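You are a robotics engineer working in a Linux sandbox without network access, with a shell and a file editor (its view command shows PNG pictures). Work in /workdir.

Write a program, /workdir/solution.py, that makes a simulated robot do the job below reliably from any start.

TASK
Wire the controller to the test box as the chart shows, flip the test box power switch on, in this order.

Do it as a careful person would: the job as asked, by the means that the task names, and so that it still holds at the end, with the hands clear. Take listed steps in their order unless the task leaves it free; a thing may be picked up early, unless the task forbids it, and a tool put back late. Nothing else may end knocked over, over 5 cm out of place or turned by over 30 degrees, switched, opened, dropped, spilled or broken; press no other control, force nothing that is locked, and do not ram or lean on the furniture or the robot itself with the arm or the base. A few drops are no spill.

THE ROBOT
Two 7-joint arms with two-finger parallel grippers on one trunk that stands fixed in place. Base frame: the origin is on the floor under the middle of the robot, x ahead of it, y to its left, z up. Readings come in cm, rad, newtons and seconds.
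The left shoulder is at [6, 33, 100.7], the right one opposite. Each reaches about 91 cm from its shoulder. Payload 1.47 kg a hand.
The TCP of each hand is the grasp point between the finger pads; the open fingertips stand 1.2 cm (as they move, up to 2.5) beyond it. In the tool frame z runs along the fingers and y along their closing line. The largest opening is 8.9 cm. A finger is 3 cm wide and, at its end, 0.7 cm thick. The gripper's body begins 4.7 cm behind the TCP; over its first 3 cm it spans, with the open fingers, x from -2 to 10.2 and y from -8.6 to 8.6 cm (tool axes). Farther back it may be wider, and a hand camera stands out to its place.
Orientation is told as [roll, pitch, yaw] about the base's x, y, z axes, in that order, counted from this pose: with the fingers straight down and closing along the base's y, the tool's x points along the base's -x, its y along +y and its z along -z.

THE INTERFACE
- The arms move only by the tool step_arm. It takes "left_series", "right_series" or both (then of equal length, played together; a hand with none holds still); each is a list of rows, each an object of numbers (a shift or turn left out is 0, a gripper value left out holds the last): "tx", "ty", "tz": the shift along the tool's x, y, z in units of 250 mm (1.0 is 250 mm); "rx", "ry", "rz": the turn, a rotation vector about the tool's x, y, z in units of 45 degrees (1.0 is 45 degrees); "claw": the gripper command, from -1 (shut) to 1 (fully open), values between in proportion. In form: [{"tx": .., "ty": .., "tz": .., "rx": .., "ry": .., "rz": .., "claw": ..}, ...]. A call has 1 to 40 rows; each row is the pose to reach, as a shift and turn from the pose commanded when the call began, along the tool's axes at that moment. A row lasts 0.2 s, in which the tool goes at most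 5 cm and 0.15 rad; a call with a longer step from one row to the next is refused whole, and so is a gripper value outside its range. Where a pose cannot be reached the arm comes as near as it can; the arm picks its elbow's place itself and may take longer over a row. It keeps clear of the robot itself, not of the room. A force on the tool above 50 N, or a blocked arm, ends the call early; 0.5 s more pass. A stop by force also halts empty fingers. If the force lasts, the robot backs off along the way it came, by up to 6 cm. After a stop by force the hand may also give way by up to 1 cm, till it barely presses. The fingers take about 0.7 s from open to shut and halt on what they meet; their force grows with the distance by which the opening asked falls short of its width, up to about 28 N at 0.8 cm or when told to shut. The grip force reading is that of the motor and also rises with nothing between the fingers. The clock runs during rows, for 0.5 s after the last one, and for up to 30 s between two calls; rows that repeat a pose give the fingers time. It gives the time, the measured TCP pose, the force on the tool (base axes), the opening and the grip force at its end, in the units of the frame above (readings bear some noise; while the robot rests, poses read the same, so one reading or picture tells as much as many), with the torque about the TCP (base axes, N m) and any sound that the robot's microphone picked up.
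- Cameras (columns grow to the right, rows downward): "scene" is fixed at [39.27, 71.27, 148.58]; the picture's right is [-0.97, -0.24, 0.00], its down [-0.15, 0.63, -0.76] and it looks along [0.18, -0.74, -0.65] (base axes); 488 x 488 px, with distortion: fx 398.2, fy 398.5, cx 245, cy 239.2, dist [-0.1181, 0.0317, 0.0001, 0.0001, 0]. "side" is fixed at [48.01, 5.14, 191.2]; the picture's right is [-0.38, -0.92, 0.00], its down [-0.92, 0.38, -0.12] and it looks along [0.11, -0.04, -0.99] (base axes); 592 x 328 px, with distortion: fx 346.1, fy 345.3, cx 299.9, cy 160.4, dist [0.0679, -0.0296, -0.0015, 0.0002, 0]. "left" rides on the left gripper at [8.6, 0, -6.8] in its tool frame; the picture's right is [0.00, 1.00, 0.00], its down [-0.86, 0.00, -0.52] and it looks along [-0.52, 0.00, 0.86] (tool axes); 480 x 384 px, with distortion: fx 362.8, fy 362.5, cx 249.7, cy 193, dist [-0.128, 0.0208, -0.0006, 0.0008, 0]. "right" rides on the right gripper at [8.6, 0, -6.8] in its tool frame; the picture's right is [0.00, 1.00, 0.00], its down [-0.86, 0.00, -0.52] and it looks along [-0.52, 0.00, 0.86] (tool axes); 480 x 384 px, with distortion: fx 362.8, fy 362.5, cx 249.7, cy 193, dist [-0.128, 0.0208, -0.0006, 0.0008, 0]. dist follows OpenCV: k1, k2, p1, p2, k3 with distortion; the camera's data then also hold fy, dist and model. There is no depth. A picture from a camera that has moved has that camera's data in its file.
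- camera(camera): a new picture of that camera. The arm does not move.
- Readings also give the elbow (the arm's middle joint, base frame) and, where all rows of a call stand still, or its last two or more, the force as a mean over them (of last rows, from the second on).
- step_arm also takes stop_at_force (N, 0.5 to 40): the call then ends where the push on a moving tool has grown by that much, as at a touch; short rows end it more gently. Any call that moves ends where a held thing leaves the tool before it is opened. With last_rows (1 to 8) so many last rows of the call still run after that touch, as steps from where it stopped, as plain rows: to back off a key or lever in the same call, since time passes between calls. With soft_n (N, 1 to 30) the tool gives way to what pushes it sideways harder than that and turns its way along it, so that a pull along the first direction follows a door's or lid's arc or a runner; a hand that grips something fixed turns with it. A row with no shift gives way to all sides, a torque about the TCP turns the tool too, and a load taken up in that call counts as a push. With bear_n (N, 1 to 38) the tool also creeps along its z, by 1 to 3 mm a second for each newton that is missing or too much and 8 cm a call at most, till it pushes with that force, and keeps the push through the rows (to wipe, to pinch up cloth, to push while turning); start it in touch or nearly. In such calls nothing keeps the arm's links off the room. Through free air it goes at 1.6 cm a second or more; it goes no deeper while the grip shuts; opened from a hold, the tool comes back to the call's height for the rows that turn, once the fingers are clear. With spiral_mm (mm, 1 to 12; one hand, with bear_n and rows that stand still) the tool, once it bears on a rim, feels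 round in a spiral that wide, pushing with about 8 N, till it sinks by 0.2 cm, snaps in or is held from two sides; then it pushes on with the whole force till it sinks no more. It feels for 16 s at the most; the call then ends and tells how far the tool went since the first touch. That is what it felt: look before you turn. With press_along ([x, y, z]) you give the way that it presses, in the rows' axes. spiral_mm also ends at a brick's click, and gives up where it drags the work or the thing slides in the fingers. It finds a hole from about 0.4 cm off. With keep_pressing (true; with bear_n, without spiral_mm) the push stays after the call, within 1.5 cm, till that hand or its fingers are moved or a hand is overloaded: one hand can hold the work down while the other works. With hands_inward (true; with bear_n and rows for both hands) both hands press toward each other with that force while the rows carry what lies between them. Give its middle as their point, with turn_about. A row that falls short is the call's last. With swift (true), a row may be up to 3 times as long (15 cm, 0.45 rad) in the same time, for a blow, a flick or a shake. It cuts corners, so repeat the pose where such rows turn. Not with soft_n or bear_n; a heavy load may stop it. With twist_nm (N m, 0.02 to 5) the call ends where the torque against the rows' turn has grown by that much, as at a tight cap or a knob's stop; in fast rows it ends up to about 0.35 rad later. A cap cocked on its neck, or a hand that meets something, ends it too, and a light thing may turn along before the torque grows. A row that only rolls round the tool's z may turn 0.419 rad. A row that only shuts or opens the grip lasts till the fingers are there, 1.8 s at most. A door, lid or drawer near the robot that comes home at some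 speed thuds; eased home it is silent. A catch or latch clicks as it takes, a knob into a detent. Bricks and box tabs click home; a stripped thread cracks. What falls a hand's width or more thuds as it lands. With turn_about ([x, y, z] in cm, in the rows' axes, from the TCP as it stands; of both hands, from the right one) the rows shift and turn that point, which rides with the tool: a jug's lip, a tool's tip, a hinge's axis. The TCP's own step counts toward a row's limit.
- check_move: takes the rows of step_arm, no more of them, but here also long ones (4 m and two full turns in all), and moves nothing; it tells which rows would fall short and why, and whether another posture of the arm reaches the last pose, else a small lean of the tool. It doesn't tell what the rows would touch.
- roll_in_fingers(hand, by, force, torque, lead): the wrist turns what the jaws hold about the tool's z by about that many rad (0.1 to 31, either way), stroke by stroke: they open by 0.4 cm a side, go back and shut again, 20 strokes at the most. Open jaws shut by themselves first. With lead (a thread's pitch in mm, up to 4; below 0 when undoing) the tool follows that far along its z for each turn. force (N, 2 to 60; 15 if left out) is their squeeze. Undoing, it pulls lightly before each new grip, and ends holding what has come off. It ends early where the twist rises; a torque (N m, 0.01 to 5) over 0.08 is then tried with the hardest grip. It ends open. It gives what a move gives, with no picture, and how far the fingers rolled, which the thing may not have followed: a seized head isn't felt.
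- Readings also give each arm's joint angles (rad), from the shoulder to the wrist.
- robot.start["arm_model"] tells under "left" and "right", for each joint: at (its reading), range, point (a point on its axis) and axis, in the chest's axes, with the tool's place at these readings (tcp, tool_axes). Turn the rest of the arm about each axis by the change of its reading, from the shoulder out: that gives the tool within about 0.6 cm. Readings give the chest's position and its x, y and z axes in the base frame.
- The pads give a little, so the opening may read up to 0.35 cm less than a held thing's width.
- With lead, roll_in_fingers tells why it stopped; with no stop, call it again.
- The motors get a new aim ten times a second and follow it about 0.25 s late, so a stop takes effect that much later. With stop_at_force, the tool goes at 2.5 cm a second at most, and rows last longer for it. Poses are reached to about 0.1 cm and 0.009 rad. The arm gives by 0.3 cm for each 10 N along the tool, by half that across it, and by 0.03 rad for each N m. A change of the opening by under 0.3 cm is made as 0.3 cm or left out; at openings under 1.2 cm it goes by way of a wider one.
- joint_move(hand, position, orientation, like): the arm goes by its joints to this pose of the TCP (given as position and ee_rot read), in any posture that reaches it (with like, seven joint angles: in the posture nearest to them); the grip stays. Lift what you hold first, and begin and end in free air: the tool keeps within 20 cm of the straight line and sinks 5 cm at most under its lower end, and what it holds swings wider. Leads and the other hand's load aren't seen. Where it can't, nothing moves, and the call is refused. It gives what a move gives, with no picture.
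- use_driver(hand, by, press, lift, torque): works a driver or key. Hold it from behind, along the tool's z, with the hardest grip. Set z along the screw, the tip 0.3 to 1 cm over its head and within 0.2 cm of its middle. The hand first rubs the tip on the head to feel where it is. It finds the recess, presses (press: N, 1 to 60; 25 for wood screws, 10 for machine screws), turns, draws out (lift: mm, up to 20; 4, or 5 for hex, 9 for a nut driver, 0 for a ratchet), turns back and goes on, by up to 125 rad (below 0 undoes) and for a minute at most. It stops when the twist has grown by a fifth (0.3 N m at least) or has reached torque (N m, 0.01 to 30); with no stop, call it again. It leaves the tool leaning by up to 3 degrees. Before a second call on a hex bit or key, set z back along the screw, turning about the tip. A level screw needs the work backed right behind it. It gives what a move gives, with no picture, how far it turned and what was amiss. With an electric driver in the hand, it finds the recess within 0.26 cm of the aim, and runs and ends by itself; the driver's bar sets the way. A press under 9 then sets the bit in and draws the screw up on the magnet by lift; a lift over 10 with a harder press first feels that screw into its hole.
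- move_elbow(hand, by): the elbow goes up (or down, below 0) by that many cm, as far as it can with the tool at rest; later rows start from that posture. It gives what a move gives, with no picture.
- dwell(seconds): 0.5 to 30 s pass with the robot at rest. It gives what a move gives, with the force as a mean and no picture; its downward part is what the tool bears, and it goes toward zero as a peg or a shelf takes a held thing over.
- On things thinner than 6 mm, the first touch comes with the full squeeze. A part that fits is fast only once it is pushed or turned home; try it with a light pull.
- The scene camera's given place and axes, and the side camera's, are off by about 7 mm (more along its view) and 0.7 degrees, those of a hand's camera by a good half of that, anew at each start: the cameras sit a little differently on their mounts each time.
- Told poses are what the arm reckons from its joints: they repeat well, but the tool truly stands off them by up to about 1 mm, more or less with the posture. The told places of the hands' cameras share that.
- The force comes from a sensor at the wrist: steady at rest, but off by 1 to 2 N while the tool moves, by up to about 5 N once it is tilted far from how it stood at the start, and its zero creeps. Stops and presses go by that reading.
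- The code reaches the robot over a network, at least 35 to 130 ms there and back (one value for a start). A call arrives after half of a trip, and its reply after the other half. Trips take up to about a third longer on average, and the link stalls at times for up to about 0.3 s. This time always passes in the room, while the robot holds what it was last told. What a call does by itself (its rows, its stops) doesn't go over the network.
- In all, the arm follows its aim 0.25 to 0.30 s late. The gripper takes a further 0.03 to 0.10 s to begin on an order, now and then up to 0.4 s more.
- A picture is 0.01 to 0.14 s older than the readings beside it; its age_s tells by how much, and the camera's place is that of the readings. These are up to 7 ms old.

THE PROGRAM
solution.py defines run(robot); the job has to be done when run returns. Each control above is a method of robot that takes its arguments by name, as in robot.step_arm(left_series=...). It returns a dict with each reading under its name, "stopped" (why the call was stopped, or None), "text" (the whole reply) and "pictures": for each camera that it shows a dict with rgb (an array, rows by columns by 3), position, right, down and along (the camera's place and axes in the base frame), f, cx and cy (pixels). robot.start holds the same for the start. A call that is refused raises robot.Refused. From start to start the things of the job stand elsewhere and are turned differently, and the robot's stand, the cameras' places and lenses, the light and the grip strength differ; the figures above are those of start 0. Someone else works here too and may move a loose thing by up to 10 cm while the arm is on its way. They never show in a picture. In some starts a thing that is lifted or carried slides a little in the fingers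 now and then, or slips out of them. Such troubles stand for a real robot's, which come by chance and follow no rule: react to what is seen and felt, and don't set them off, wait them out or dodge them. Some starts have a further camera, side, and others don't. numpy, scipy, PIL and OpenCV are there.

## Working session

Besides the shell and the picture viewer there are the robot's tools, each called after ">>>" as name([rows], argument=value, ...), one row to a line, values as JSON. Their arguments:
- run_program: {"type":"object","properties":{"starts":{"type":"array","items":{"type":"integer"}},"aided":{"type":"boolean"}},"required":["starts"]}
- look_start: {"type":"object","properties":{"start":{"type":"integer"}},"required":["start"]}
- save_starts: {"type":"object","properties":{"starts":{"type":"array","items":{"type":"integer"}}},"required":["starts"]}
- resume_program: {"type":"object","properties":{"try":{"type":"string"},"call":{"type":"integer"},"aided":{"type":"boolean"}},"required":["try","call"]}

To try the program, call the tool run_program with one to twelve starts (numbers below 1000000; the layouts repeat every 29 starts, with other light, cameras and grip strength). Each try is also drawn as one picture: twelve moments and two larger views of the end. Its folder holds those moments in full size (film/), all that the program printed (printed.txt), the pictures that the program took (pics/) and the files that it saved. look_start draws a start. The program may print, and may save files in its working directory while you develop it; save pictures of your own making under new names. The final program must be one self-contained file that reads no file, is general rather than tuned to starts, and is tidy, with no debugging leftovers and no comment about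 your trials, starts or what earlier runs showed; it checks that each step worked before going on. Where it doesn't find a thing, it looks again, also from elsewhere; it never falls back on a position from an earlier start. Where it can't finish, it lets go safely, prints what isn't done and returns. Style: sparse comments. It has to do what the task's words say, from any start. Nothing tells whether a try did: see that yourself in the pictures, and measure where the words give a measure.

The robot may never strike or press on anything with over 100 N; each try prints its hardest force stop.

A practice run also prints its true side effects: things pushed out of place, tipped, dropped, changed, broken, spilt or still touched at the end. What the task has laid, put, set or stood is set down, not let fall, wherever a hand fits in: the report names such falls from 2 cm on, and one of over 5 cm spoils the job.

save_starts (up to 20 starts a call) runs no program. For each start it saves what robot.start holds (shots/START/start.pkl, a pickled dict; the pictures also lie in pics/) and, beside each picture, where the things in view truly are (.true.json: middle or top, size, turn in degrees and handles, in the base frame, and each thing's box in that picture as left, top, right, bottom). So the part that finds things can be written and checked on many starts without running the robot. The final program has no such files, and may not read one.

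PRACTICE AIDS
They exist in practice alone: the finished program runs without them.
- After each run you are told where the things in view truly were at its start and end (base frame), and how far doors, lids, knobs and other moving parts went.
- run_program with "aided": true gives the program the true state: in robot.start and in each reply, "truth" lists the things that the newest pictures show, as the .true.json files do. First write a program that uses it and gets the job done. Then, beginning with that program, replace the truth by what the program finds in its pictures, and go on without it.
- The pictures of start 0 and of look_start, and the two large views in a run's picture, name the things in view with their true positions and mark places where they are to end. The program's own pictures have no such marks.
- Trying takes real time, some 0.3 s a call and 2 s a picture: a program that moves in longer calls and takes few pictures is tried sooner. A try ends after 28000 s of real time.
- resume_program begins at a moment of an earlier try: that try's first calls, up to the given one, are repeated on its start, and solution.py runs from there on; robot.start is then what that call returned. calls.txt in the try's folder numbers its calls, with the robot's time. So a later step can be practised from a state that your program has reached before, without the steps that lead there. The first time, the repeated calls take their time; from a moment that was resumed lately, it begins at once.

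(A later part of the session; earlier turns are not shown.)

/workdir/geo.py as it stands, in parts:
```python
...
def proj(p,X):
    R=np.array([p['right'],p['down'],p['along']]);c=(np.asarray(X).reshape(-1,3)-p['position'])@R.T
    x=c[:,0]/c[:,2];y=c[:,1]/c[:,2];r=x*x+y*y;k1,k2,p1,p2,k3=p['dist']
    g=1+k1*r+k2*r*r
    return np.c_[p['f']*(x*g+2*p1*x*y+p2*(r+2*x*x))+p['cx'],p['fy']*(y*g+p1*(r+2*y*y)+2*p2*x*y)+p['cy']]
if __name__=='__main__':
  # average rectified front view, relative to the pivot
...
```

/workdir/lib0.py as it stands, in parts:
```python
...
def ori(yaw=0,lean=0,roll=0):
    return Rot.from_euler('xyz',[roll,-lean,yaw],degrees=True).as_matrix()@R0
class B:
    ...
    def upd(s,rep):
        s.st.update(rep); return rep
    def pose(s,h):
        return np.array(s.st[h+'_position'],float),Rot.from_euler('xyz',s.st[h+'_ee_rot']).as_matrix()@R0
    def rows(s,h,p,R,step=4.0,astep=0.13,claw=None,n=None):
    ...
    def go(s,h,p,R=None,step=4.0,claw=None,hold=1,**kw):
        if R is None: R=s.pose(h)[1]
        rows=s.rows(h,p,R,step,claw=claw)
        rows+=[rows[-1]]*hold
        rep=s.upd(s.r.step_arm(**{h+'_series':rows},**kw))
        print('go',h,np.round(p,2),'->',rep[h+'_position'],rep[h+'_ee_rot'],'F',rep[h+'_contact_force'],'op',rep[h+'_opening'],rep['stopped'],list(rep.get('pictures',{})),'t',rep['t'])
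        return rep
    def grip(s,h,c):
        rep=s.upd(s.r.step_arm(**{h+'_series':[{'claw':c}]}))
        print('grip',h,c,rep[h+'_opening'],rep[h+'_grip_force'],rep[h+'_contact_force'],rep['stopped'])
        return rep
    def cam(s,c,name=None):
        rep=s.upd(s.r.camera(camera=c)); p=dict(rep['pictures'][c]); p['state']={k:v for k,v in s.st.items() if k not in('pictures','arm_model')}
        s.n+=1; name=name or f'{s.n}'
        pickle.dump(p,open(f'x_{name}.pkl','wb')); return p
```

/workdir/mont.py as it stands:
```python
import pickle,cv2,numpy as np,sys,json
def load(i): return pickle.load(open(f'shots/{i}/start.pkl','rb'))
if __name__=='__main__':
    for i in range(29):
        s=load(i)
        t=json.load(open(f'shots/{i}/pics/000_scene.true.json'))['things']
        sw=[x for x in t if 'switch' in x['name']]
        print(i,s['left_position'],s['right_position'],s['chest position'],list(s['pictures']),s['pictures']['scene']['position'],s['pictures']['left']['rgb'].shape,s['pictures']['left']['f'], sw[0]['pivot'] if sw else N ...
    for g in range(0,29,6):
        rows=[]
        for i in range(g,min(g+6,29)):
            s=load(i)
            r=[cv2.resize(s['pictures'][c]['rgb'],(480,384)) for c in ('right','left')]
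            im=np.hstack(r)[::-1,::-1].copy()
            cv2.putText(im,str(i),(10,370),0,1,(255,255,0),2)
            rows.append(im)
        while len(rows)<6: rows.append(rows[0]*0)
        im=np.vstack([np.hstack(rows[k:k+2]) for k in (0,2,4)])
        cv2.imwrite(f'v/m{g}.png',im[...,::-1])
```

```bash
cd /workdir; ls runs/003_start0 runs/003_start0/*/; head -30 runs/003_start0/printed.txt | cut -c1-400; head -5 runs/003_start0/calls.txt | cut -c1-300; cat > sh.py <<'E'
import sys,pickle,cv2,numpy as np
def sheet(ims,cols,out,sc=1):
    ims=[cv2.resize(i,None,fx=sc,fy=sc,interpolation=cv2.INTER_CUBIC) for i in ims]
    H=max(i.shape[0] for i in ims);W=max(i.shape[1] for i in ims)
    ims=[np.pad(i,((0,H-i.shape[0]),(0,W-i.shape[1]),(0,0))) for i in ims]
    while len(ims)%cols: ims.append(ims[0]*0)
    cv2.imwrite(out,np.vstack([np.hstack(ims[k:k+cols]) for k in range(0,len(ims),cols)])[...,::-1])
if __name__=='__main__':
    cols=int(sys.argv[1]);sc=float(sys.argv[2])
    ims=[]
    for f in sys.argv[3:]:
        im=pickle.load(open(f,'rb'))['rgb'] if f.endswith('pkl') else cv2.imread(f)[...,::-1]
        if im.shape[:2]==(384,480): im=im[::-1,::-1]
        im=im.copy(); cv2.putText(im,f.split('/')[-1][:-4],(5,im.shape[0]-6),0,.5,(255,255,0),1); ims.append(im)
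    sheet(ims,cols,'v/a.png',sc)
E
python3 sh.py 3 1.2 runs/003_start0/x_{left_a,left_b,left_c,right_b,right_d,plug1,plug2,plug3,knob}.pkl
```

```text
runs/003_start0:
calls.txt
film
film.png
pics
printed.txt
solution.py
x_knob.pkl
x_left_a.pkl
x_left_b.pkl
x_left_c.pkl
x_left_d.pkl
x_plug1.pkl
x_plug2.pkl
x_plug3.pkl
x_right_a.pkl
x_right_b.pkl
x_right_c.pkl
x_right_d.pkl

runs/003_start0/film/:
00_0s.png
01_7s.png
02_7s.png
03_12s.png
04_19s.png
05_24s.png
06_24s.png
07_30s.png
08_38s.png
09_43s.png
10_43s.png
11_47s.png

runs/003_start0/pics/:
000_left.json
000_left.png
000_right.json
000_right.png
000_scene.json
000_scene.png
000_side.json
000_side.png
014_left.json
014_left.png
016_left.json
016_left.png
018_left.json
018_left.png
020_left.json
020_left.png
025_right.json
025_right.png
027_right.json
027_right.png
030_right.json
030_right.png
032_right.json
032_right.png
037_left.json
037_left.png
039_left.json
039_left.png
042_right.json
042_right.png
044_right.json
044_right.png
go left [ 45  25 100] -> [44.98, 25.06, 99.96] [0.002, 0.0, 0.002] F [0.3, 0.0, 0.4] op 8.88 None [] t 2.0
t: 2.0
left_position: [44.98, 25.06, 99.96]
left_ee_rot: [0.002, 0.0, 0.002]
left_contact_force: [0.3, 0.0, 0.4]
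left_moment: [-0.01, 0.05, 0.0]
left_opening: 8.88
left_grip_force: 0.0
left_joint angles: [0.6, -0.278, -0.36, 2.215, -0.105, 1.19, -2.848]
left_elbow: [4.3, 36.39, 130.22]
right_position: [35.44, -16.63, 113.79]
right_ee_rot: [0.0, 0.0, 0.0]
right_contact_force: [0.1, 0.0, 0.0]
right_moment: [0.0, 0.01, -0.01]
right_opening: 8.88
right_grip_force: 0.1
right_joint angles: [1.204, -0.525, -0.48, 1.969, -0.234, 1.646, -2.377]
right_elbow: [4.38, -43.79, 128.4]
left joints allow a turn about the tool's z of: [0.175, -6.109]
chest position: [-0.01, -0.0, 100.71]
chest axes: [[1.0, 0.0, 0.0], [0.0, 1.0, 0.0], [0.0, 0.0, 1.0]]
dict_keys(['stopped', 'text', 't', 'left_position', 'left_ee_rot', 'left_contact_force', 'left_moment', 'left_opening', 'left_grip_force', 'left_joint angles', 'left_elbow', 'right_position', 'right_ee_rot', 'right_contact_force', 'right_moment', 'right_opening', 'right_grip_force', 'right_joint angles', 'right_elbow', "left joints allow a turn about the tool's z of", 'chest position', 'chest axes
go right [ 50 -25 100] -> [50.0, -25.03, 100.02] [0.0, 0.0, 0.0] F [-0.1, 0.1, 0.2] op 8.88 None [] t 4.0
go right [55 -8 95] -> [55.01, -8.08, 95.0] [0.0, 0.0, 0.0] F [0.3, -0.1, 0.0] op 8.88 None [] t 6.6
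go left [ 50  14 104] -> [50.03, 14.0, 104.05] [0.0, -0.002, -0.527] F [0.3, 0.2, 0.1] op 8.88 None [] t 8.6
go left [ 55  10 102] -> [55.0, 9.95, 101.94] [0.0, 0.0, -0.527] F [0.3, 0.4, 0.1] op 8.88 None [] t 9.8
left hand would fall short: row 1 (row 1: joint 7 at its end (1 is at the shoulder); short by 0.8 cm and 0.593 rad; another posture of the arm reaches the last pose)
go left [ 45  25 100] -> [44.88, 25.0, 99.99] [-0.002, -0.004, 0.007] F [0.1, 0.3, -0.1] op 8.88 None [] t 11.6
go right [ 50 -10 100] -> [50.0, -10.03, 100.02] [-0.001, -0.003, 0.522] F [0.1, 0.3, 0.3] op 8.88 None [] t 14.0
go right [ 55 -25  95] -> [54.96, -24.85, 94.9] [0.0, 0.007, 0.0] F [0.2, 0.1, 0.1] op 8.88 None [] t 16.6
1 2.0 s step_arm
2 4.0 s step_arm
3 6.6 s step_arm
4 8.6 s step_arm
5 9.8 s step_arm
```

View /workdir/v/a.png

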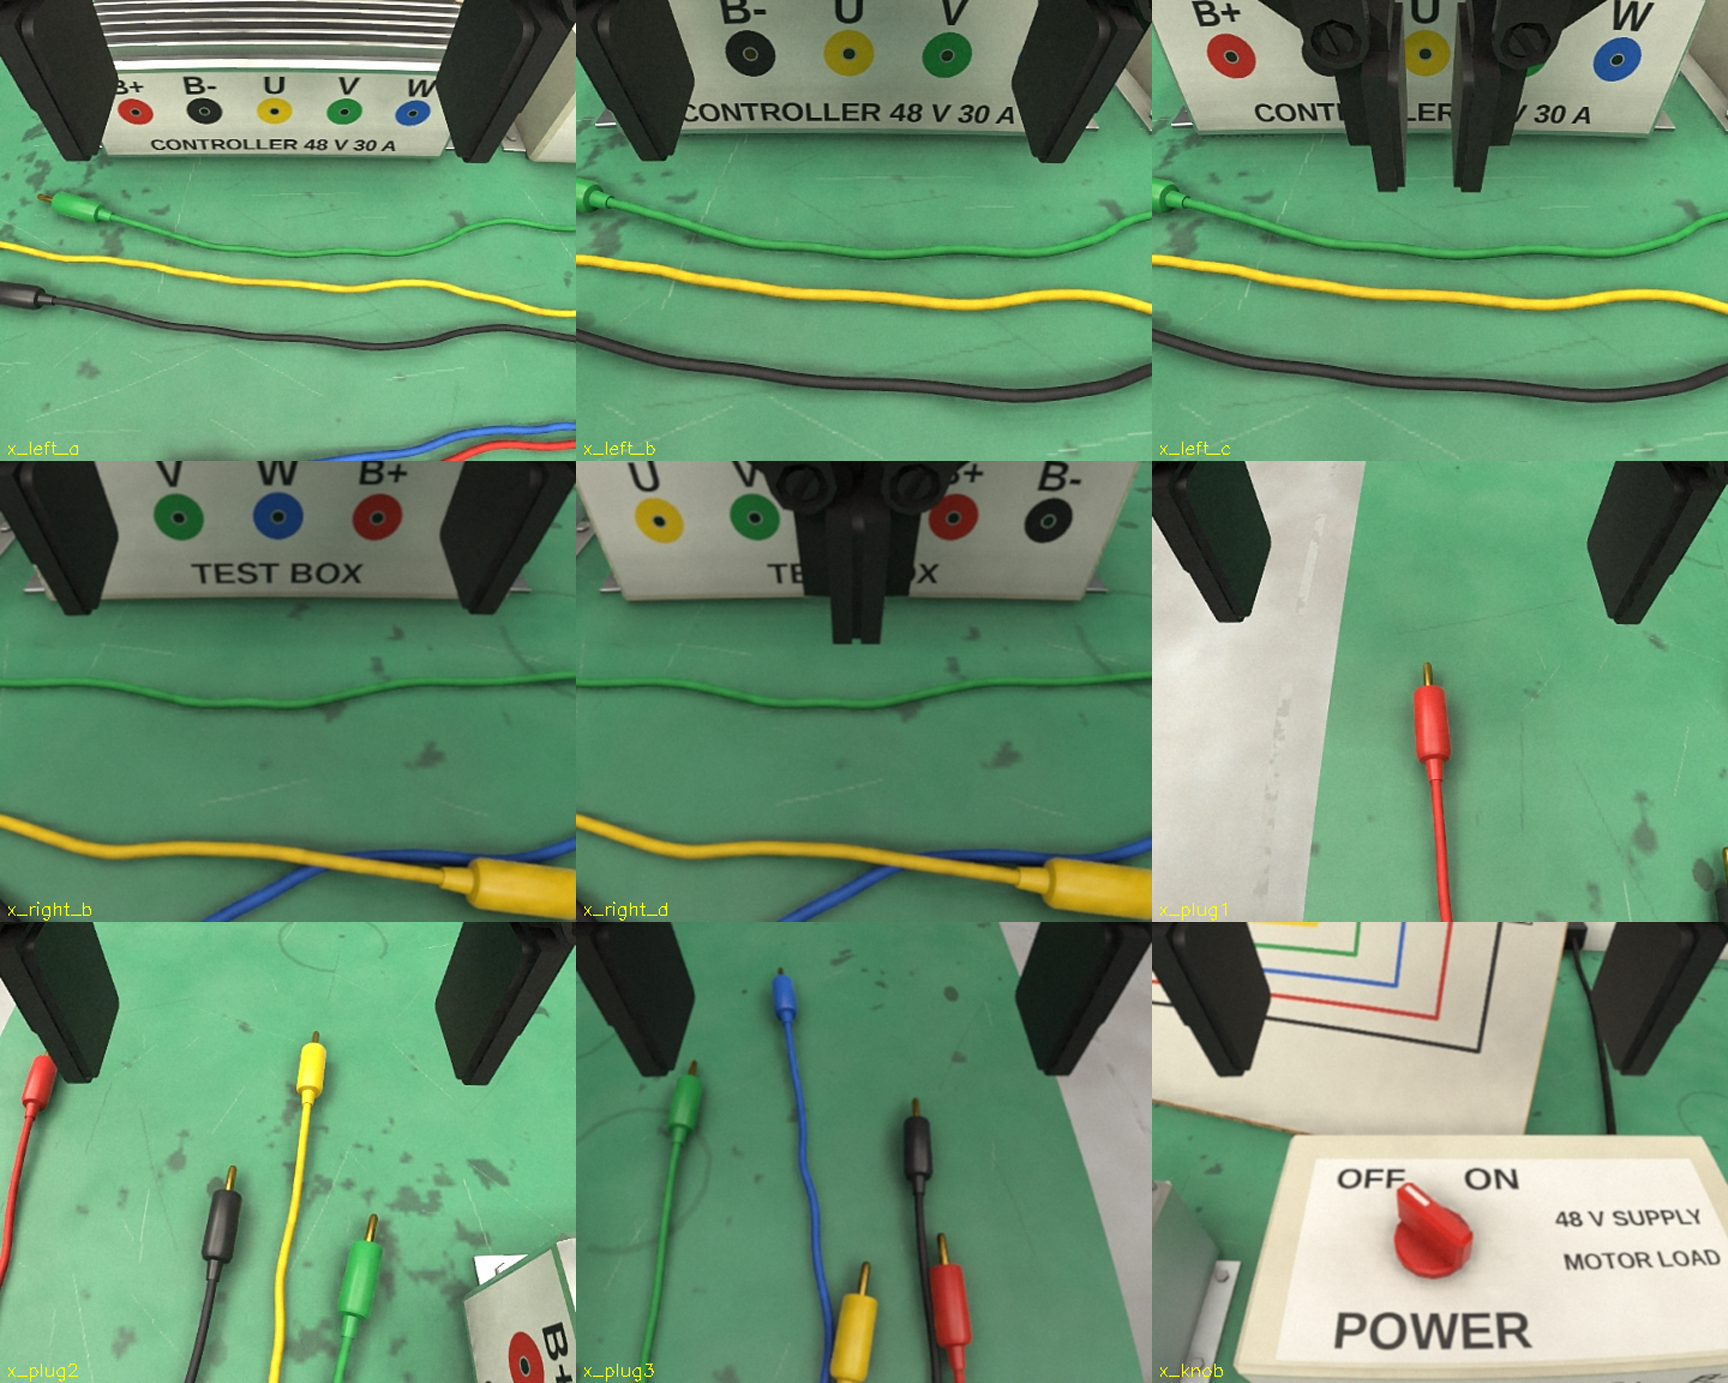

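View /workdir/runs/003_start0/film.png

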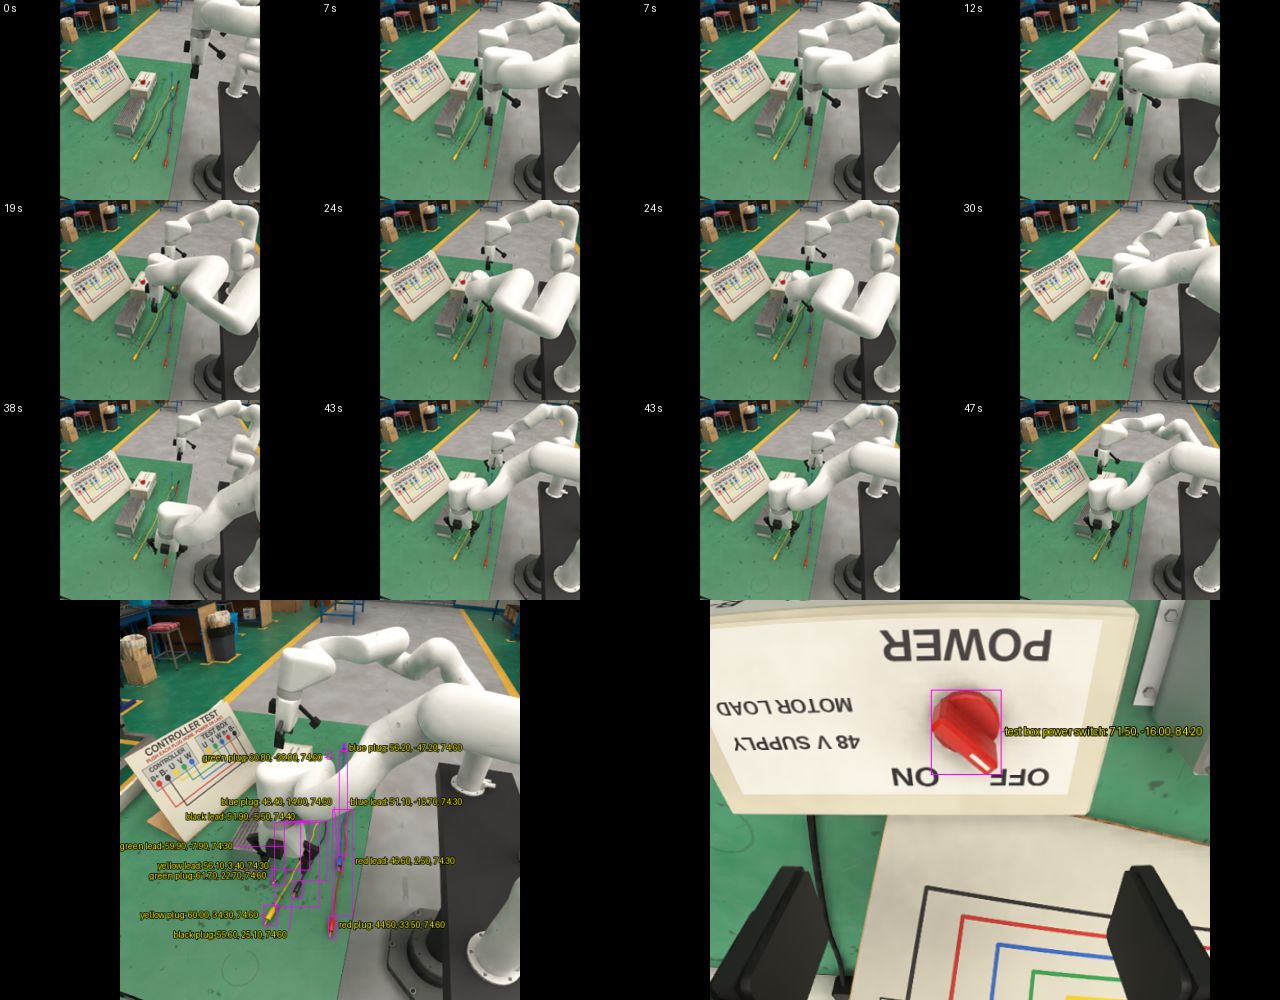

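```bash
cd /workdir; cat > e2.py <<'E'
def run(robot):
    b=B(robot)
    T=robot.start['truth']
    b.go('left',[35,12,103],ori(0,0))
    b.go('left',[38,5,103],ori(0,55))
    b.go('right',[58,-15,100],ori(0))
    b.go('right',[62,2,92],ori(0))
    for o in (8.9,3,2.0,1.3):
        b.grip('right',o/4.44-1 if o<8.8 else 1); b.cam('left',f'g{o}')
    b.go('right',[62,2,92],ori(-90)); b.cam('left','gs')
    b.go('right',[50,-30,100],ori(-0))
    b.go('left',[45,25,100],ori(0))
    # finger length by touching the bench
    h='left'
    b.go(h,[52,45,80],ori(90),claw=1.3/4.44-1,hold=4)
    b.go(h,[52,45,75],stop_at_force=3,step=.2,hold=0)
    print(robot.dwell(seconds=1)['text'])
    b.go(h,[52,45,80],ori(90),claw=2.4/4.44-1,hold=4)
    b.go(h,[52,45,75],stop_at_force=3,step=.2,hold=0)
    print(robot.dwell(seconds=1)['text'])
    b.go(h,[52,45,82],ori(90))
    b.go(h,[60,34.3,82],ori(82)); b.cam(h,'p0')
    b.go(h,[59.9,33.8,78.5],ori(82)); b.cam(h,'p1')
    b.go(h,[59.9,33.8,76.8],ori(82),step=1); b.cam(h,'p2')
    b.grip(h,-1); b.cam(h,'p3')
    b.go(h,[59.9,33.8,82],ori(82),step=2); b.cam(h,'p4')
    b.go(h,[58,10,82],ori(0),step=2); b.cam(h,'p5')
    b.go(h,[61,10,80.3],ori(0),step=2); b.cam(h,'p6')
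    b.go(h,[65,10,80.3],stop_at_force=3,step=.2,hold=0); rep=b.cam(h,'p7')
    print(robot.dwell(seconds=1)['text'])
    print(b.st['truth'])
E
cat lib0.py e2.py > solution.py
```

```text
(no output)
```

>>> run_program(starts=[0], aided=true)

```text
start 0: the program ran to its end; ended at 56 s after 40 calls; force stops 0; side effects: lab lead yellow ctl is still touched; picture: runs/004_start0/film.png
truly, at the start (base frame, cm): blue lead middle [51.1, -16.7, 74.3]; blue plug middle [46.4, 14.0, 74.6], turned -172.0 degrees; blue plug middle [56.2, -47.2, 74.6], turned -171.0 degrees; red lead middle [46.6, 2.5, 74.3]; red plug middle [44.6, 33.5, 74.6], turned -176.0 degrees; red plug middle [48.1, -28.6, 74.6], turned -179.0 degrees; yellow lead middle [56.1, 3.4, 74.3]; yellow plug middle [60.0, 34.3, 74.6], turned 172.0 degrees; yellow plug middle [52.0, -27.4, 74.7], turned 169.0 degrees; black lead middle [51.9, -5.5, 74.4]; black plug middle [55.6, 25.1, 74.6], turned 174.0 degrees; black plug middle [48.8, -36.0, 74.6], turned 177.0 degrees; green lead middle [59.9, -7.9, 74.3]; green plug middle [61.7, 22.7, 74.6], turned 163.0 degrees; green plug middle [60.8, -38.8, 74.6], turned -178.0 degrees; test box power switch middle [71.5, -16.0, 84.2], turned to 0.0 degrees (shut 0.0, open 90.0)
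truly, at the end (base frame, cm): blue lead middle [51.1, -16.6, 74.3]; blue plug middle [46.4, 14.0, 74.6], turned -172.0 degrees; blue plug middle [56.2, -47.2, 74.6], turned -171.0 degrees; red lead middle [46.6, 2.5, 74.3]; red plug middle [44.6, 33.5, 74.6], turned -176.0 degrees; red plug middle [48.1, -28.6, 74.6], turned -179.0 degrees; yellow lead middle [53.5, -2.6, 75.1]; yellow plug middle [63.2, 9.9, 78.2], turned 90.0 degrees; yellow plug middle [51.8, -27.2, 74.7], turned 153.0 degrees; black lead middle [51.8, -5.5, 74.3]; black plug middle [55.1, 25.2, 74.6], turned 174.0 degrees; black plug middle [48.3, -36.1, 74.6], turned 174.0 degrees; green lead middle [60.0, -7.9, 74.3]; green plug middle [61.7, 22.7, 74.6], turned 163.0 degrees; green plug middle [60.8, -38.8, 74.6], turned -178.0 degrees; test box power switch middle [71.5, -16.0, 84.2], turned to 0.0 degrees (shut 0.0, open 90.0)
truly, parts that move: test box power switch turns from 0 (shut) to 90 (open) degrees: 0 at the start, 0 to 0 on the way, 0 at the end

right_elbow: [8.7, -39.3, 129.71]
chest position: [-0.01, -0.0, 100.71]
chest axes: [[1.0, 0.0, 0.0], [0.0, 1.0, 0.0], [0.0, 0.0, 1.0]]
[{'name': 'blue lead', 'centre': [51.1, -16.6, 74.3], 'corners': [[55.8, -44.7, 74.6], [46.8, 11.4, 74.6], [46.8, 11.4, 74.6], [55.8, -44.7, 74.6]], 'top_z': 74.7}, {'name': 'blue plug', 'centre': [46.4, 14.0, 74.6], 'size': [1.3, 1.3, 5.6], 'yaw': -172.0, 'tilt': 90, 'foot_top_z': [74.0, 75.3]}, {'name': 'blue plug', 'centre': [56.2, -47.2, 74.6], 'size': [1.3, 1.3, 5.6], 'yaw': -171.0, 'tilt': 90, 'foot_top_z': [74.0, 75.3]}, {'name': 'red lead', 'centre': [46.6, 2.5, 74.3], 'corners': [[48.0, -26.0, 74.6], [44.7, 30.9, 74.6], [44.7, 30.9, 74.6], [48.0, -26.0, 74.6]], 'top_z': 74.7}, {'name': 'red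 plug', 'centre': [44.6, 33.5, 74.6], 'size': [1.3, 1.3, 5.6], 'yaw': -176.0, 'tilt': 90, 'foot_top_z': [74.0, 75.3]}, {'name': 'red plug', 'centre': [48.1, -28.6, 74.6], 'size': [1.3, 1.3, 5.6], 'yaw': -179.0, 'tilt': 90, 'foot_top_z': [74.0, 75.3]}, {'name': 'yellow lead', 'centre': [53.5, -2.6, 75.1], 'corners': [[60.6, 9.9, 78.2], [47.0, 9.2, 75.3], [53.0, -24.9, 74.7], [53.0, -24.9, 74.7]], 'top_z': 78.2}, {'name': 'yellow plug', 'centre': [63.2, 9.9, 78.2], 'size': [1.3, 1.3, 5.6], 'yaw': 90.0, 'tilt': 90, 'foot_top_z': [77.6, 78.9]}, {'name': 'yellow plug', 'centre': [51.8, -27.2, 74.7], 'size': [1.3, 1.3, 5.6], 'yaw': 153.0, 'tilt': 90, 'foot_top_z': [73.9, 75.5]}, {'name': 'black lead', 'centre': [51.8, -5.5, 74.3], 'corners': [[54.8, 22.6, 74.6], [54.8, 22.6, 74.6], [48.6, -33.5, 74.6], [48.6, -33.5, 74.6]], 'top_z': 74.7}, {'name': 'black plug', 'centre': [55.1, 25.2, 74.6], 'size': [1.3, 1.3, 5.6], 'yaw': 174.0, 'tilt': 90, 'foot_top_z': [74.0, 75.3]}, {'name': 'black plug', 'centre': [48.3, -36.1, 74.6], 'size': [1.3, 1.3, 5.6], 'yaw': 174.0, 'tilt': 90, 'foot_top_z': [74.0, 75.3]}, {'name': 'green lead', 'centre': [60.0, -7.9, 74.3], 'corners': [[60.7, -36.2, 74.6], [60.9, 20.2, 74.6], [60.9, 20.2, 74.6], [60.7, -36.2, 74.6]], 'top_z': 74.7}, {'name': 'green plug', 'centre': [61.7, 22.7, 74.6], 'size': [1.3, 1.3, 5.6], 'yaw': 163.0, 'tilt': 90, 'foot_top_z': [74.0, 75.3]}, {'name': 'green plug', 'centre': [60.8, -38.8, 74.6], 'size': [1.3, 1.3, 5.6], 'yaw': -178.0, 'tilt': 90, 'foot_top_z': [74.0, 75.3]}, {'name': 'test box power switch', 'centre': [71.5, -16.0, 84.2], 'handles': [[71.5, -16.0, 84.8]], 'moves': 'turns', 'axis': [0.0, 0.0, -1.0], 'pivot': [71.5, -16.0, 83.0], 'now': 0.0, 'shut_open': [0.0, 90.0]}]
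```

```bash
cd /workdir; R=runs/004_start0; grep -E "^(go|grip|left_contact|left_pos)" $R/printed.txt | cut -c1-230 | tail -n +12;  python3 sh.py 3 1.2 $R/x_{g8.9,g3,g1.3,gs,p1,p3,p4,p6,p7}.pkl
```

```text
go left [52 45 80] -> [52.04, 44.93, 79.98] [-0.004, 0.0, 1.573] F [0.0, 0.3, 0.0] op 1.27 None [] t 25.4
go left [52 45 75] -> [51.99, 44.94, 76.5] [-0.004, 0.0, 1.573] F [0.3, -0.2, 0.3] op 1.27 stopped in row 19 (left hand): the force on the tool changed by as much as was asked; the commanded pose now lies on the row's line, as far
left_position: [51.98, 44.94, 76.5]
left_contact_force: [0.2, -0.1, 0.2]
go left [52 45 80] -> [52.0, 45.01, 79.98] [0.0, 0.0, 1.571] F [0.3, 0.0, 0.3] op 2.4 None [] t 33.0
go left [52 45 75] -> [52.07, 45.03, 76.51] [0.0, 0.0, 1.571] F [0.4, -0.1, 0.6] op 2.4 stopped in row 20 (left hand): the force on the tool changed by as much as was asked; the commanded pose now lies on the row's line, as far al
left_position: [52.05, 45.04, 76.51]
left_contact_force: [0.1, -0.1, 0.4]
go left [52 45 82] -> [51.93, 45.02, 82.0] [-0.002, 0.0, 1.571] F [0.2, 0.2, 0.0] op 2.4 None [] t 40.3
go left [60.  34.3 82. ] -> [59.98, 34.18, 81.92] [0.004, 0.0, 1.431] F [0.2, -0.1, 0.1] op 2.4 None [] t 42.1
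go left [59.9 33.8 78.5] -> [59.89, 33.87, 78.55] [0.004, 0.0, 1.433] F [0.3, 0.3, -0.1] op 2.4 None [] t 43.2
go left [59.9 33.8 76.8] -> [59.96, 33.76, 76.79] [-0.005, -0.004, 1.424] F [-0.1, 0.1, -0.3] op 2.4 None [] t 44.4
grip left -1 1.32 28.3 [-0.1, 0.1, -0.3] None
go left [59.9 33.8 82. ] -> [59.9, 33.89, 82.03] [-0.002, 0.007, 1.435] F [0.1, 0.2, -0.1] op 1.32 None [] t 47.2
go left [58 10 82] -> [58.04, 9.92, 81.9] [0.002, 0.002, 0.005] F [0.2, 0.4, 0.1] op 1.32 None [] t 50.4
go left [61.  10.  80.3] -> [60.97, 10.09, 80.28] [-0.002, -0.002, -0.004] F [0.0, 0.3, 0.0] op 1.27 None [] t 51.7
go left [65.  10.  80.3] -> [62.61, 9.98, 80.36] [-0.002, -0.002, -0.002] F [0.1, 0.3, -0.2] op 1.27 stopped in row 11 (left hand): the force on the tool changed by as much as was asked; the commanded pose now lies on the row's li
left_position: [62.61, 9.97, 80.35]
left_contact_force: [0.1, 0.3, 0.0]
```

View /workdir/v/a.png

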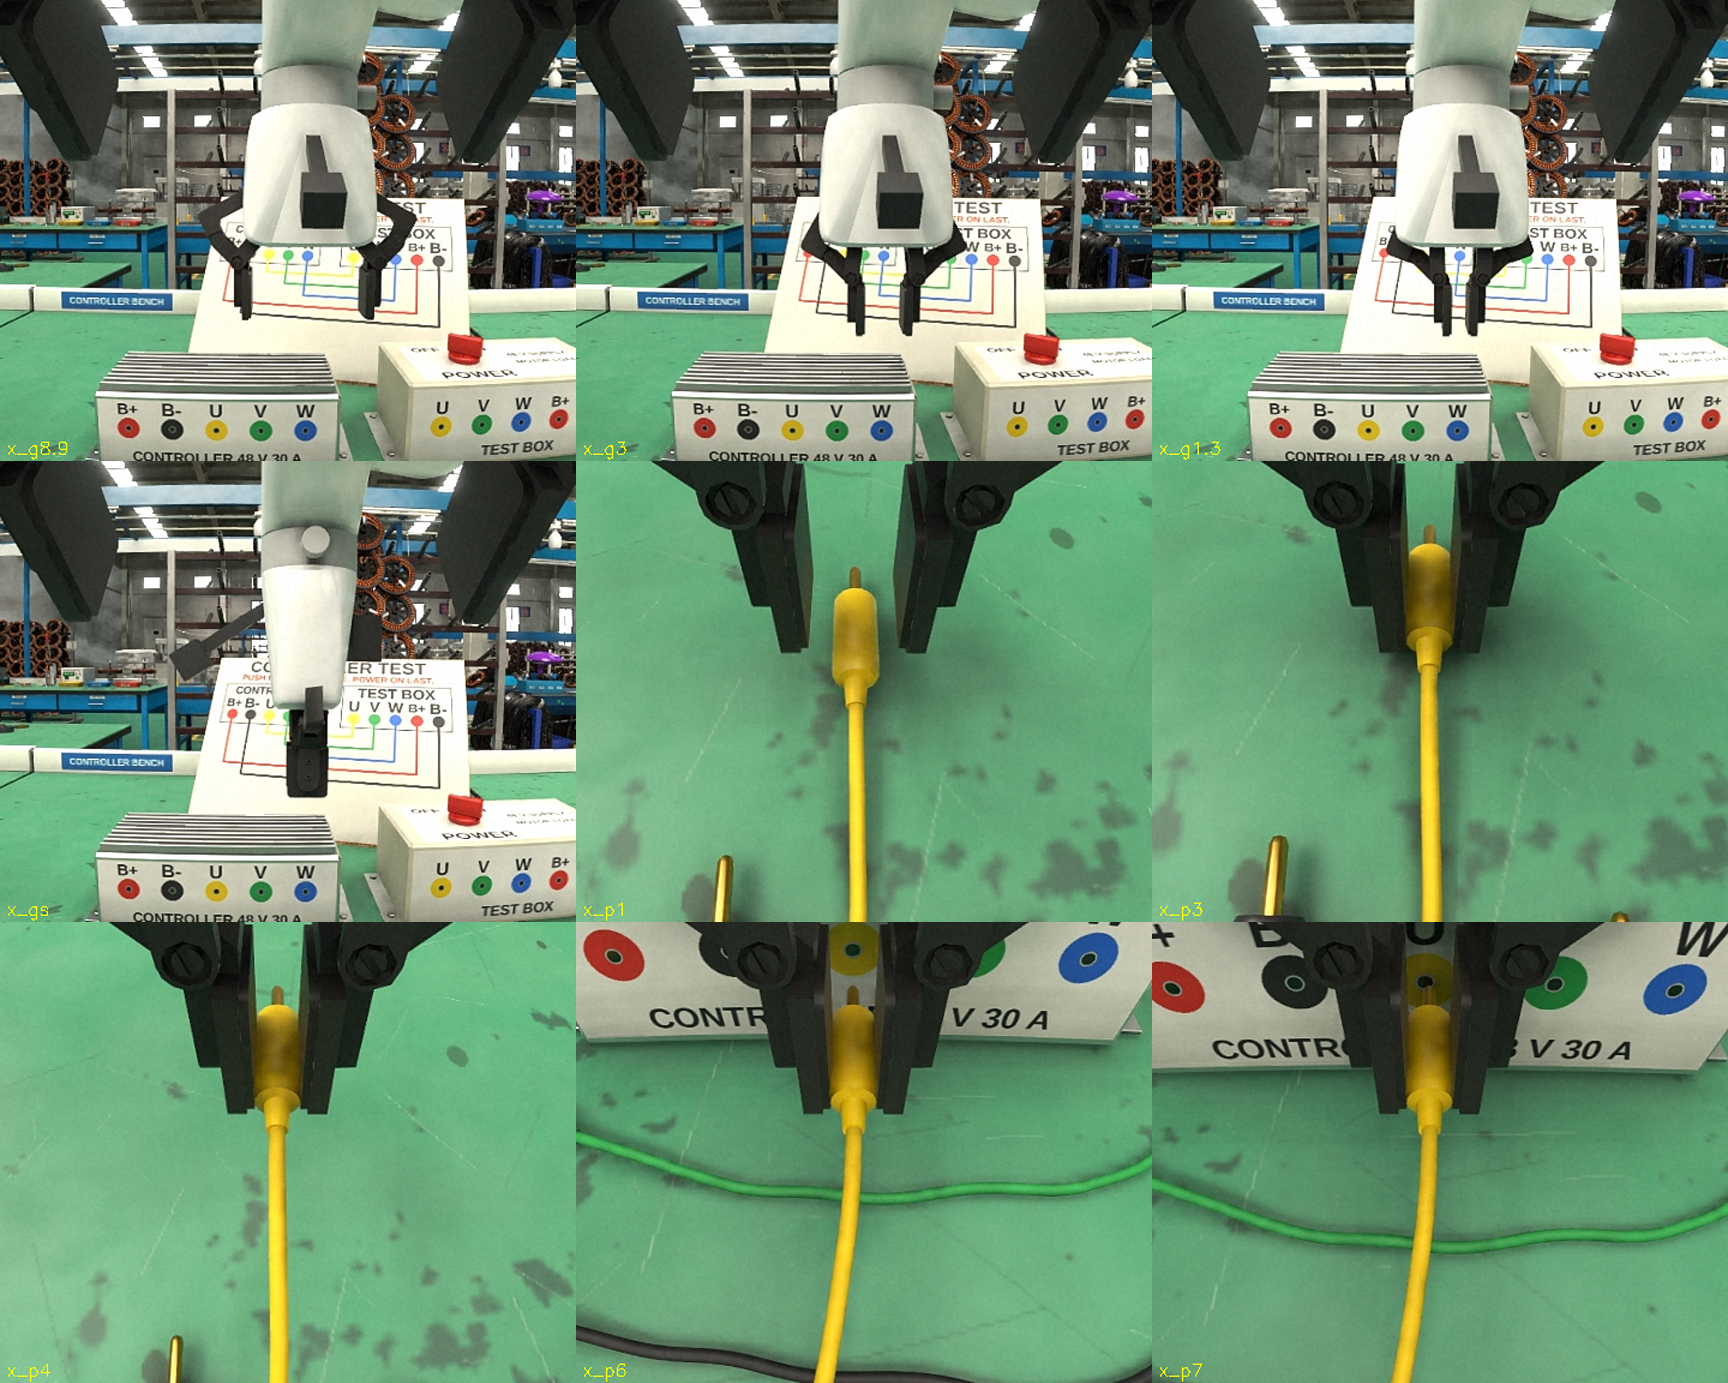

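```bash
cd /workdir; cat > t1.py <<'E'
from geo import *
from sh import sheet
L=lambda f:pickle.load(open(f,'rb'))
def rect(p,o,u,v,ur,vr,s=0.03,grid=1):
    U,V=np.meshgrid(np.arange(*ur,s),np.arange(*vr,s))
    X=np.array(o)+U[...,None]*np.array(u)+V[...,None]*np.array(v)
    uv=proj(p,X).reshape(*U.shape,2).astype(np.float32)
    im=cv2.remap(p['rgb'],uv[...,0],uv[...,1],cv2.INTER_CUBIC)
    ov=im.copy()
    for a in range(int(ur[0]),int(ur[1])+1):
        x=int((a-ur[0])/s);cv2.line(ov,(x,0),(x,im.shape[0]),(255,0,255),1);cv2.putText(im,str(a),(x+1,10),0,.35,(255,0,0),1)
    for a in range(int(vr[0]),int(vr[1])+1):
        x=int((a-vr[0])/s);cv2.line(ov,(0,x),(im.shape[1],x),(255,0,255),1);cv2.putText(im,str(a),(0,x-1),0,.35,(255,0,0),1)
    return cv2.addWeighted(im,.7,ov,.3,0)
if __name__=='__main__':
    ims=[]
    for n in ('g3','g1.3','gs'):
        p=L(f'runs/004_start0/x_{n}.pkl');o=p['state']['right_position']
        ims.append(rect(p,o,[0,-1,0],[0,0,-1],(-10,8),(-12,4)))
    p=L('runs/003_start0/x_plug1.pkl')
    ims.append(rect(p,[44.6,33.5,74.65],[1,0,0],[0,-1,0],(-4,4),(-4,4),.015))
    p=L('runs/003_start0/x_left_b.pkl')
    ims.append(rect(p,[66,10,78],[0,-1,0],[0,0,-1],(-6,6),(-4,5),.02))
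    p=L('runs/003_start0/x_knob.pkl')
    ims.append(rect(p,[71.5,-16,85.4],[0,-1,0],[-1,0,0],(-4,4),(-4,4),.015))
    sheet(ims,3,'v/a.png')
E
python3 t1.py
```

```text
(no output)
```

View /workdir/v/a.png

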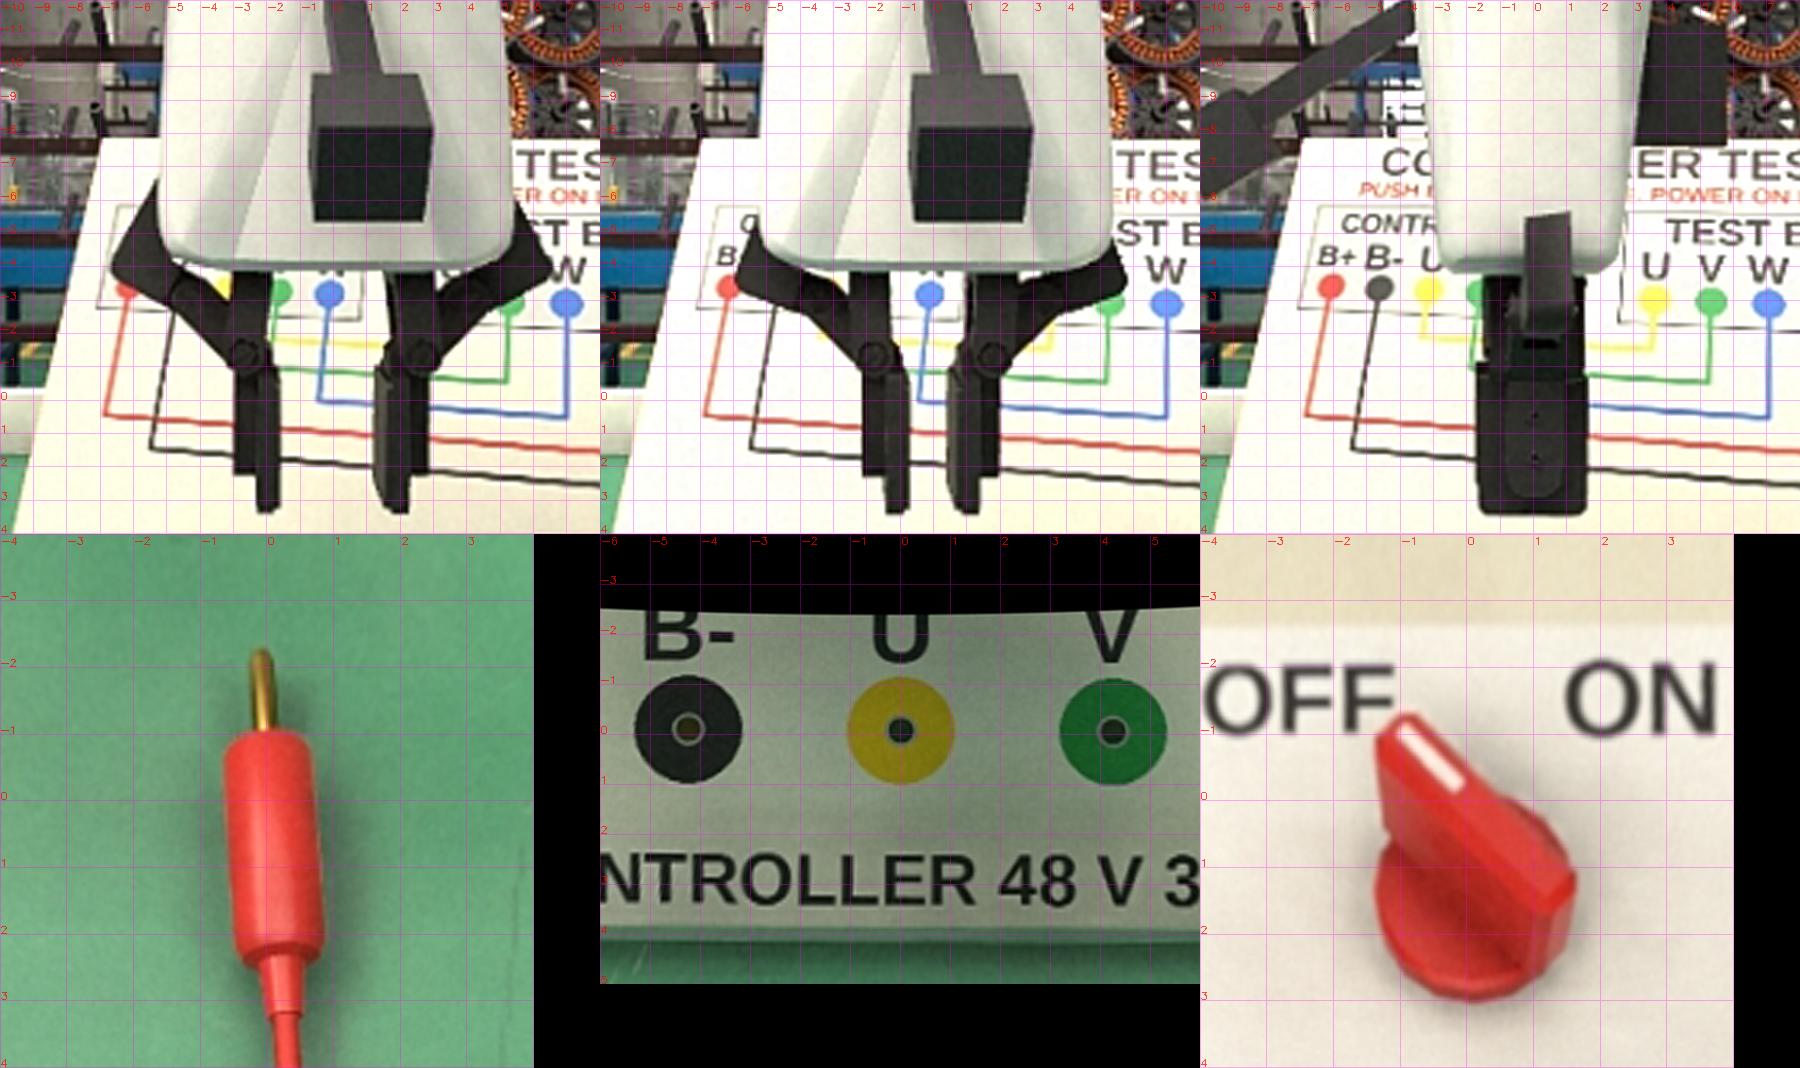

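```bash
cd /workdir; tail -8 runs/004_start0/calls.txt; cat > e3.py <<'E'
def tp(b,col='yellow plug'):
    for t in b.st['truth']:
        if t['name']==col and t['centre'][2]>76: print('   truth',t['centre'],t['yaw'],t['tilt'])
def say(rep,h='left'):
    print('  ',rep['t'],rep[h+'_position'],rep[h+'_ee_rot'],rep[h+'_contact_force'],rep[h+'_moment'],rep[h+'_opening'],'|',rep['stopped'],'|',{k:v for k,v in rep.items() if not k.startswith(('left','right','chest','truth','text','pictures','t','stopped'))})
def run(robot):
    b=B(robot);h='left'
    def push(y,z,R,tag):
        print('== push',y,z,tag)
        for k in range(2): b.go(h,[61.8,y,z],R,step=1)
        for k in range(3):
            rep=b.upd(robot.step_arm(left_series=b.rows(h,[64.6,y,z],R,step=.1),stop_at_force=(4,10,10)[k])); say(rep)
            if rep['left_position'][0]<62.9: break
        b.cam(h,tag);tp(b)
        print([l for l in rep['text'].split('\n') if not l.startswith(('left_','right_','chest'))])
        p,_=b.pose(h)
        rep=b.upd(robot.step_arm(left_series=b.rows(h,[61.8,p[1],p[2]],R,step=.1),stop_at_force=30)); say(rep)
        b.cam(h,tag+'o');tp(b)
    push(10,80.6,ori(0),'a')
    push(10,80.75,ori(0),'b')
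    push(10,80.9,ori(0),'c')
    push(10,80.5,ori(0),'d')
E
cat lib0.py e3.py > solution.py
```

```text
33 47.2 s camera
34 50.4 s step_arm
35 50.5 s camera
36 51.7 s step_arm
37 51.8 s camera
38 54.6 s step_arm
39 54.7 s camera
40 56.2 s dwell
```

>>> resume_program(try="004_start0", call=37, aided=true)

```text
start 0: the program ran to its end; ended at 97 s after 28 calls; force stops 0; side effects: lab lead yellow ctl is still touched; picture: runs/005_start0/film.png
truly, at the start (base frame, cm): blue lead middle [51.1, -16.7, 74.3]; blue plug middle [46.4, 14.0, 74.6], turned -172.0 degrees; blue plug middle [56.2, -47.2, 74.6], turned -171.0 degrees; red lead middle [46.6, 2.5, 74.3]; red plug middle [44.6, 33.5, 74.6], turned -176.0 degrees; red plug middle [48.1, -28.6, 74.6], turned -179.0 degrees; yellow lead middle [56.1, 3.4, 74.3]; yellow plug middle [60.0, 34.3, 74.6], turned 172.0 degrees; yellow plug middle [52.0, -27.4, 74.7], turned 169.0 degrees; black lead middle [51.9, -5.5, 74.4]; black plug middle [55.6, 25.1, 74.6], turned 174.0 degrees; black plug middle [48.8, -36.0, 74.6], turned 177.0 degrees; green lead middle [59.9, -7.9, 74.3]; green plug middle [61.7, 22.7, 74.6], turned 163.0 degrees; green plug middle [60.8, -38.8, 74.6], turned -178.0 degrees; test box power switch middle [71.5, -16.0, 84.2], turned to 0.0 degrees (shut 0.0, open 90.0)
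truly, at the end (base frame, cm): blue lead middle [51.1, -16.6, 74.3]; blue plug middle [46.4, 14.0, 74.6], turned -172.0 degrees; blue plug middle [56.2, -47.2, 74.6], turned -171.0 degrees; red lead middle [46.6, 2.5, 74.3]; red plug middle [44.6, 33.5, 74.6], turned -176.0 degrees; red plug middle [48.1, -28.6, 74.6], turned -179.0 degrees; yellow lead middle [52.9, -2.4, 75.1]; yellow plug middle [62.4, 9.9, 78.3], turned 90.0 degrees; yellow plug middle [51.7, -27.2, 74.7], turned 150.0 degrees; black lead middle [51.8, -5.5, 74.3]; black plug middle [55.1, 25.2, 74.6], turned 174.0 degrees; black plug middle [48.3, -36.1, 74.6], turned 174.0 degrees; green lead middle [60.0, -7.9, 74.3]; green plug middle [61.7, 22.7, 74.6], turned 163.0 degrees; green plug middle [60.8, -38.8, 74.6], turned -178.0 degrees; test box power switch middle [71.5, -16.0, 84.2], turned to 0.0 degrees (shut 0.0, open 90.0)
truly, parts that move: test box power switch turns from 0 (shut) to 90 (open) degrees: 0 at the start, 0 to 0 on the way, 0 at the end
65, 10.06, 80.66] [0.003, 0.0, 0.005] [-1.1, 2.3, -0.3] [0.03, 0.03, 0.05] 1.27 | stopped in row 6 (left hand): the force on the tool changed by as much as was asked; the commanded pose now lies on the row's line, as far along as the tool got | {}
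   truth [64.3, 10.0, 78.5] 90.0 90
['t: 76.4', "left joints allow a turn about the tool's z of: [0.698, -6.283]", "stopped in row 6 (left hand): the force on the tool changed by as much as was asked; the commanded pose now lies on the row's line, as far along as the tool got"]
   80.8 [61.78, 9.84, 80.68] [-0.003, -0.005, -0.011] [0.2, 0.3, 0.1] [-0.04, 0.03, 0.0] 1.27 | None | {}
   truth [62.4, 9.7, 78.5] 89.0 90
== push 10 80.9 c
go left [61.8 10.  80.9] -> [61.87, 10.13, 80.88] [-0.003, -0.005, 0.004] F [-0.1, 0.3, 0.0] op 1.27 None [] t 82.0
go left [61.8 10.  80.9] -> [61.8, 10.01, 80.99] [0.003, 0.007, 0.003] F [0.3, 0.2, 0.2] op 1.27 None [] t 83.0
   86.3 [62.73, 10.02, 80.76] [-0.001, 0.002, 0.004] [-0.9, 1.2, -1.6] [0.03, 0.11, 0.04] 1.27 | stopped in row 14 (left hand): the force on the tool changed by as much as was asked; the commanded pose now lies on the row's line, as far along as the tool got | {}
   truth [63.3, 9.9, 78.6] 90.0 90
['t: 86.3', "left joints allow a turn about the tool's z of: [0.698, -6.283]", "stopped in row 14 (left hand): the force on the tool changed by as much as was asked; the commanded pose now lies on the row's line, as far along as the tool got"]
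   89.2 [61.83, 9.94, 80.94] [-0.002, -0.002, -0.005] [0.2, 0.0, 0.3] [0.0, 0.02, 0.0] 1.27 | None | {}
   truth [62.4, 9.8, 78.7] 90.0 90
== push 10 80.5 d
go left [61.8 10.  80.5] -> [61.82, 9.95, 80.49] [0.001, 0.0, 0.0] F [0.3, 0.1, 0.4] op 1.27 None [] t 90.2
go left [61.8 10.  80.5] -> [61.82, 9.98, 80.48] [0.001, 0.0, 0.0] F [0.3, 0.3, 0.4] op 1.27 None [] t 91.2
   94.0 [62.6, 10.08, 80.43] [0.001, 0.0, 0.0] [0.0, 0.1, -0.1] [0.0, -0.02, 0.0] 1.27 | stopped in row 11 (left hand): the force on the tool changed by as much as was asked; the commanded pose now lies on the row's line, as far along as the tool got | {}
   truth [63.2, 10.0, 78.3] 90.0 90
['t: 94.0', "left joints allow a turn about the tool's z of: [0.698, -6.283]", "stopped in row 11 (left hand): the force on the tool changed by as much as was asked; the commanded pose now lies on the row's line, as far along as the tool got"]
   96.5 [61.84, 10.0, 80.47] [0.001, 0.0, 0.0] [0.1, 0.2, 0.0] [-0.02, 0.01, 0.0] 1.27 | None | {}
   truth [62.4, 9.9, 78.3] 90.0 90
```

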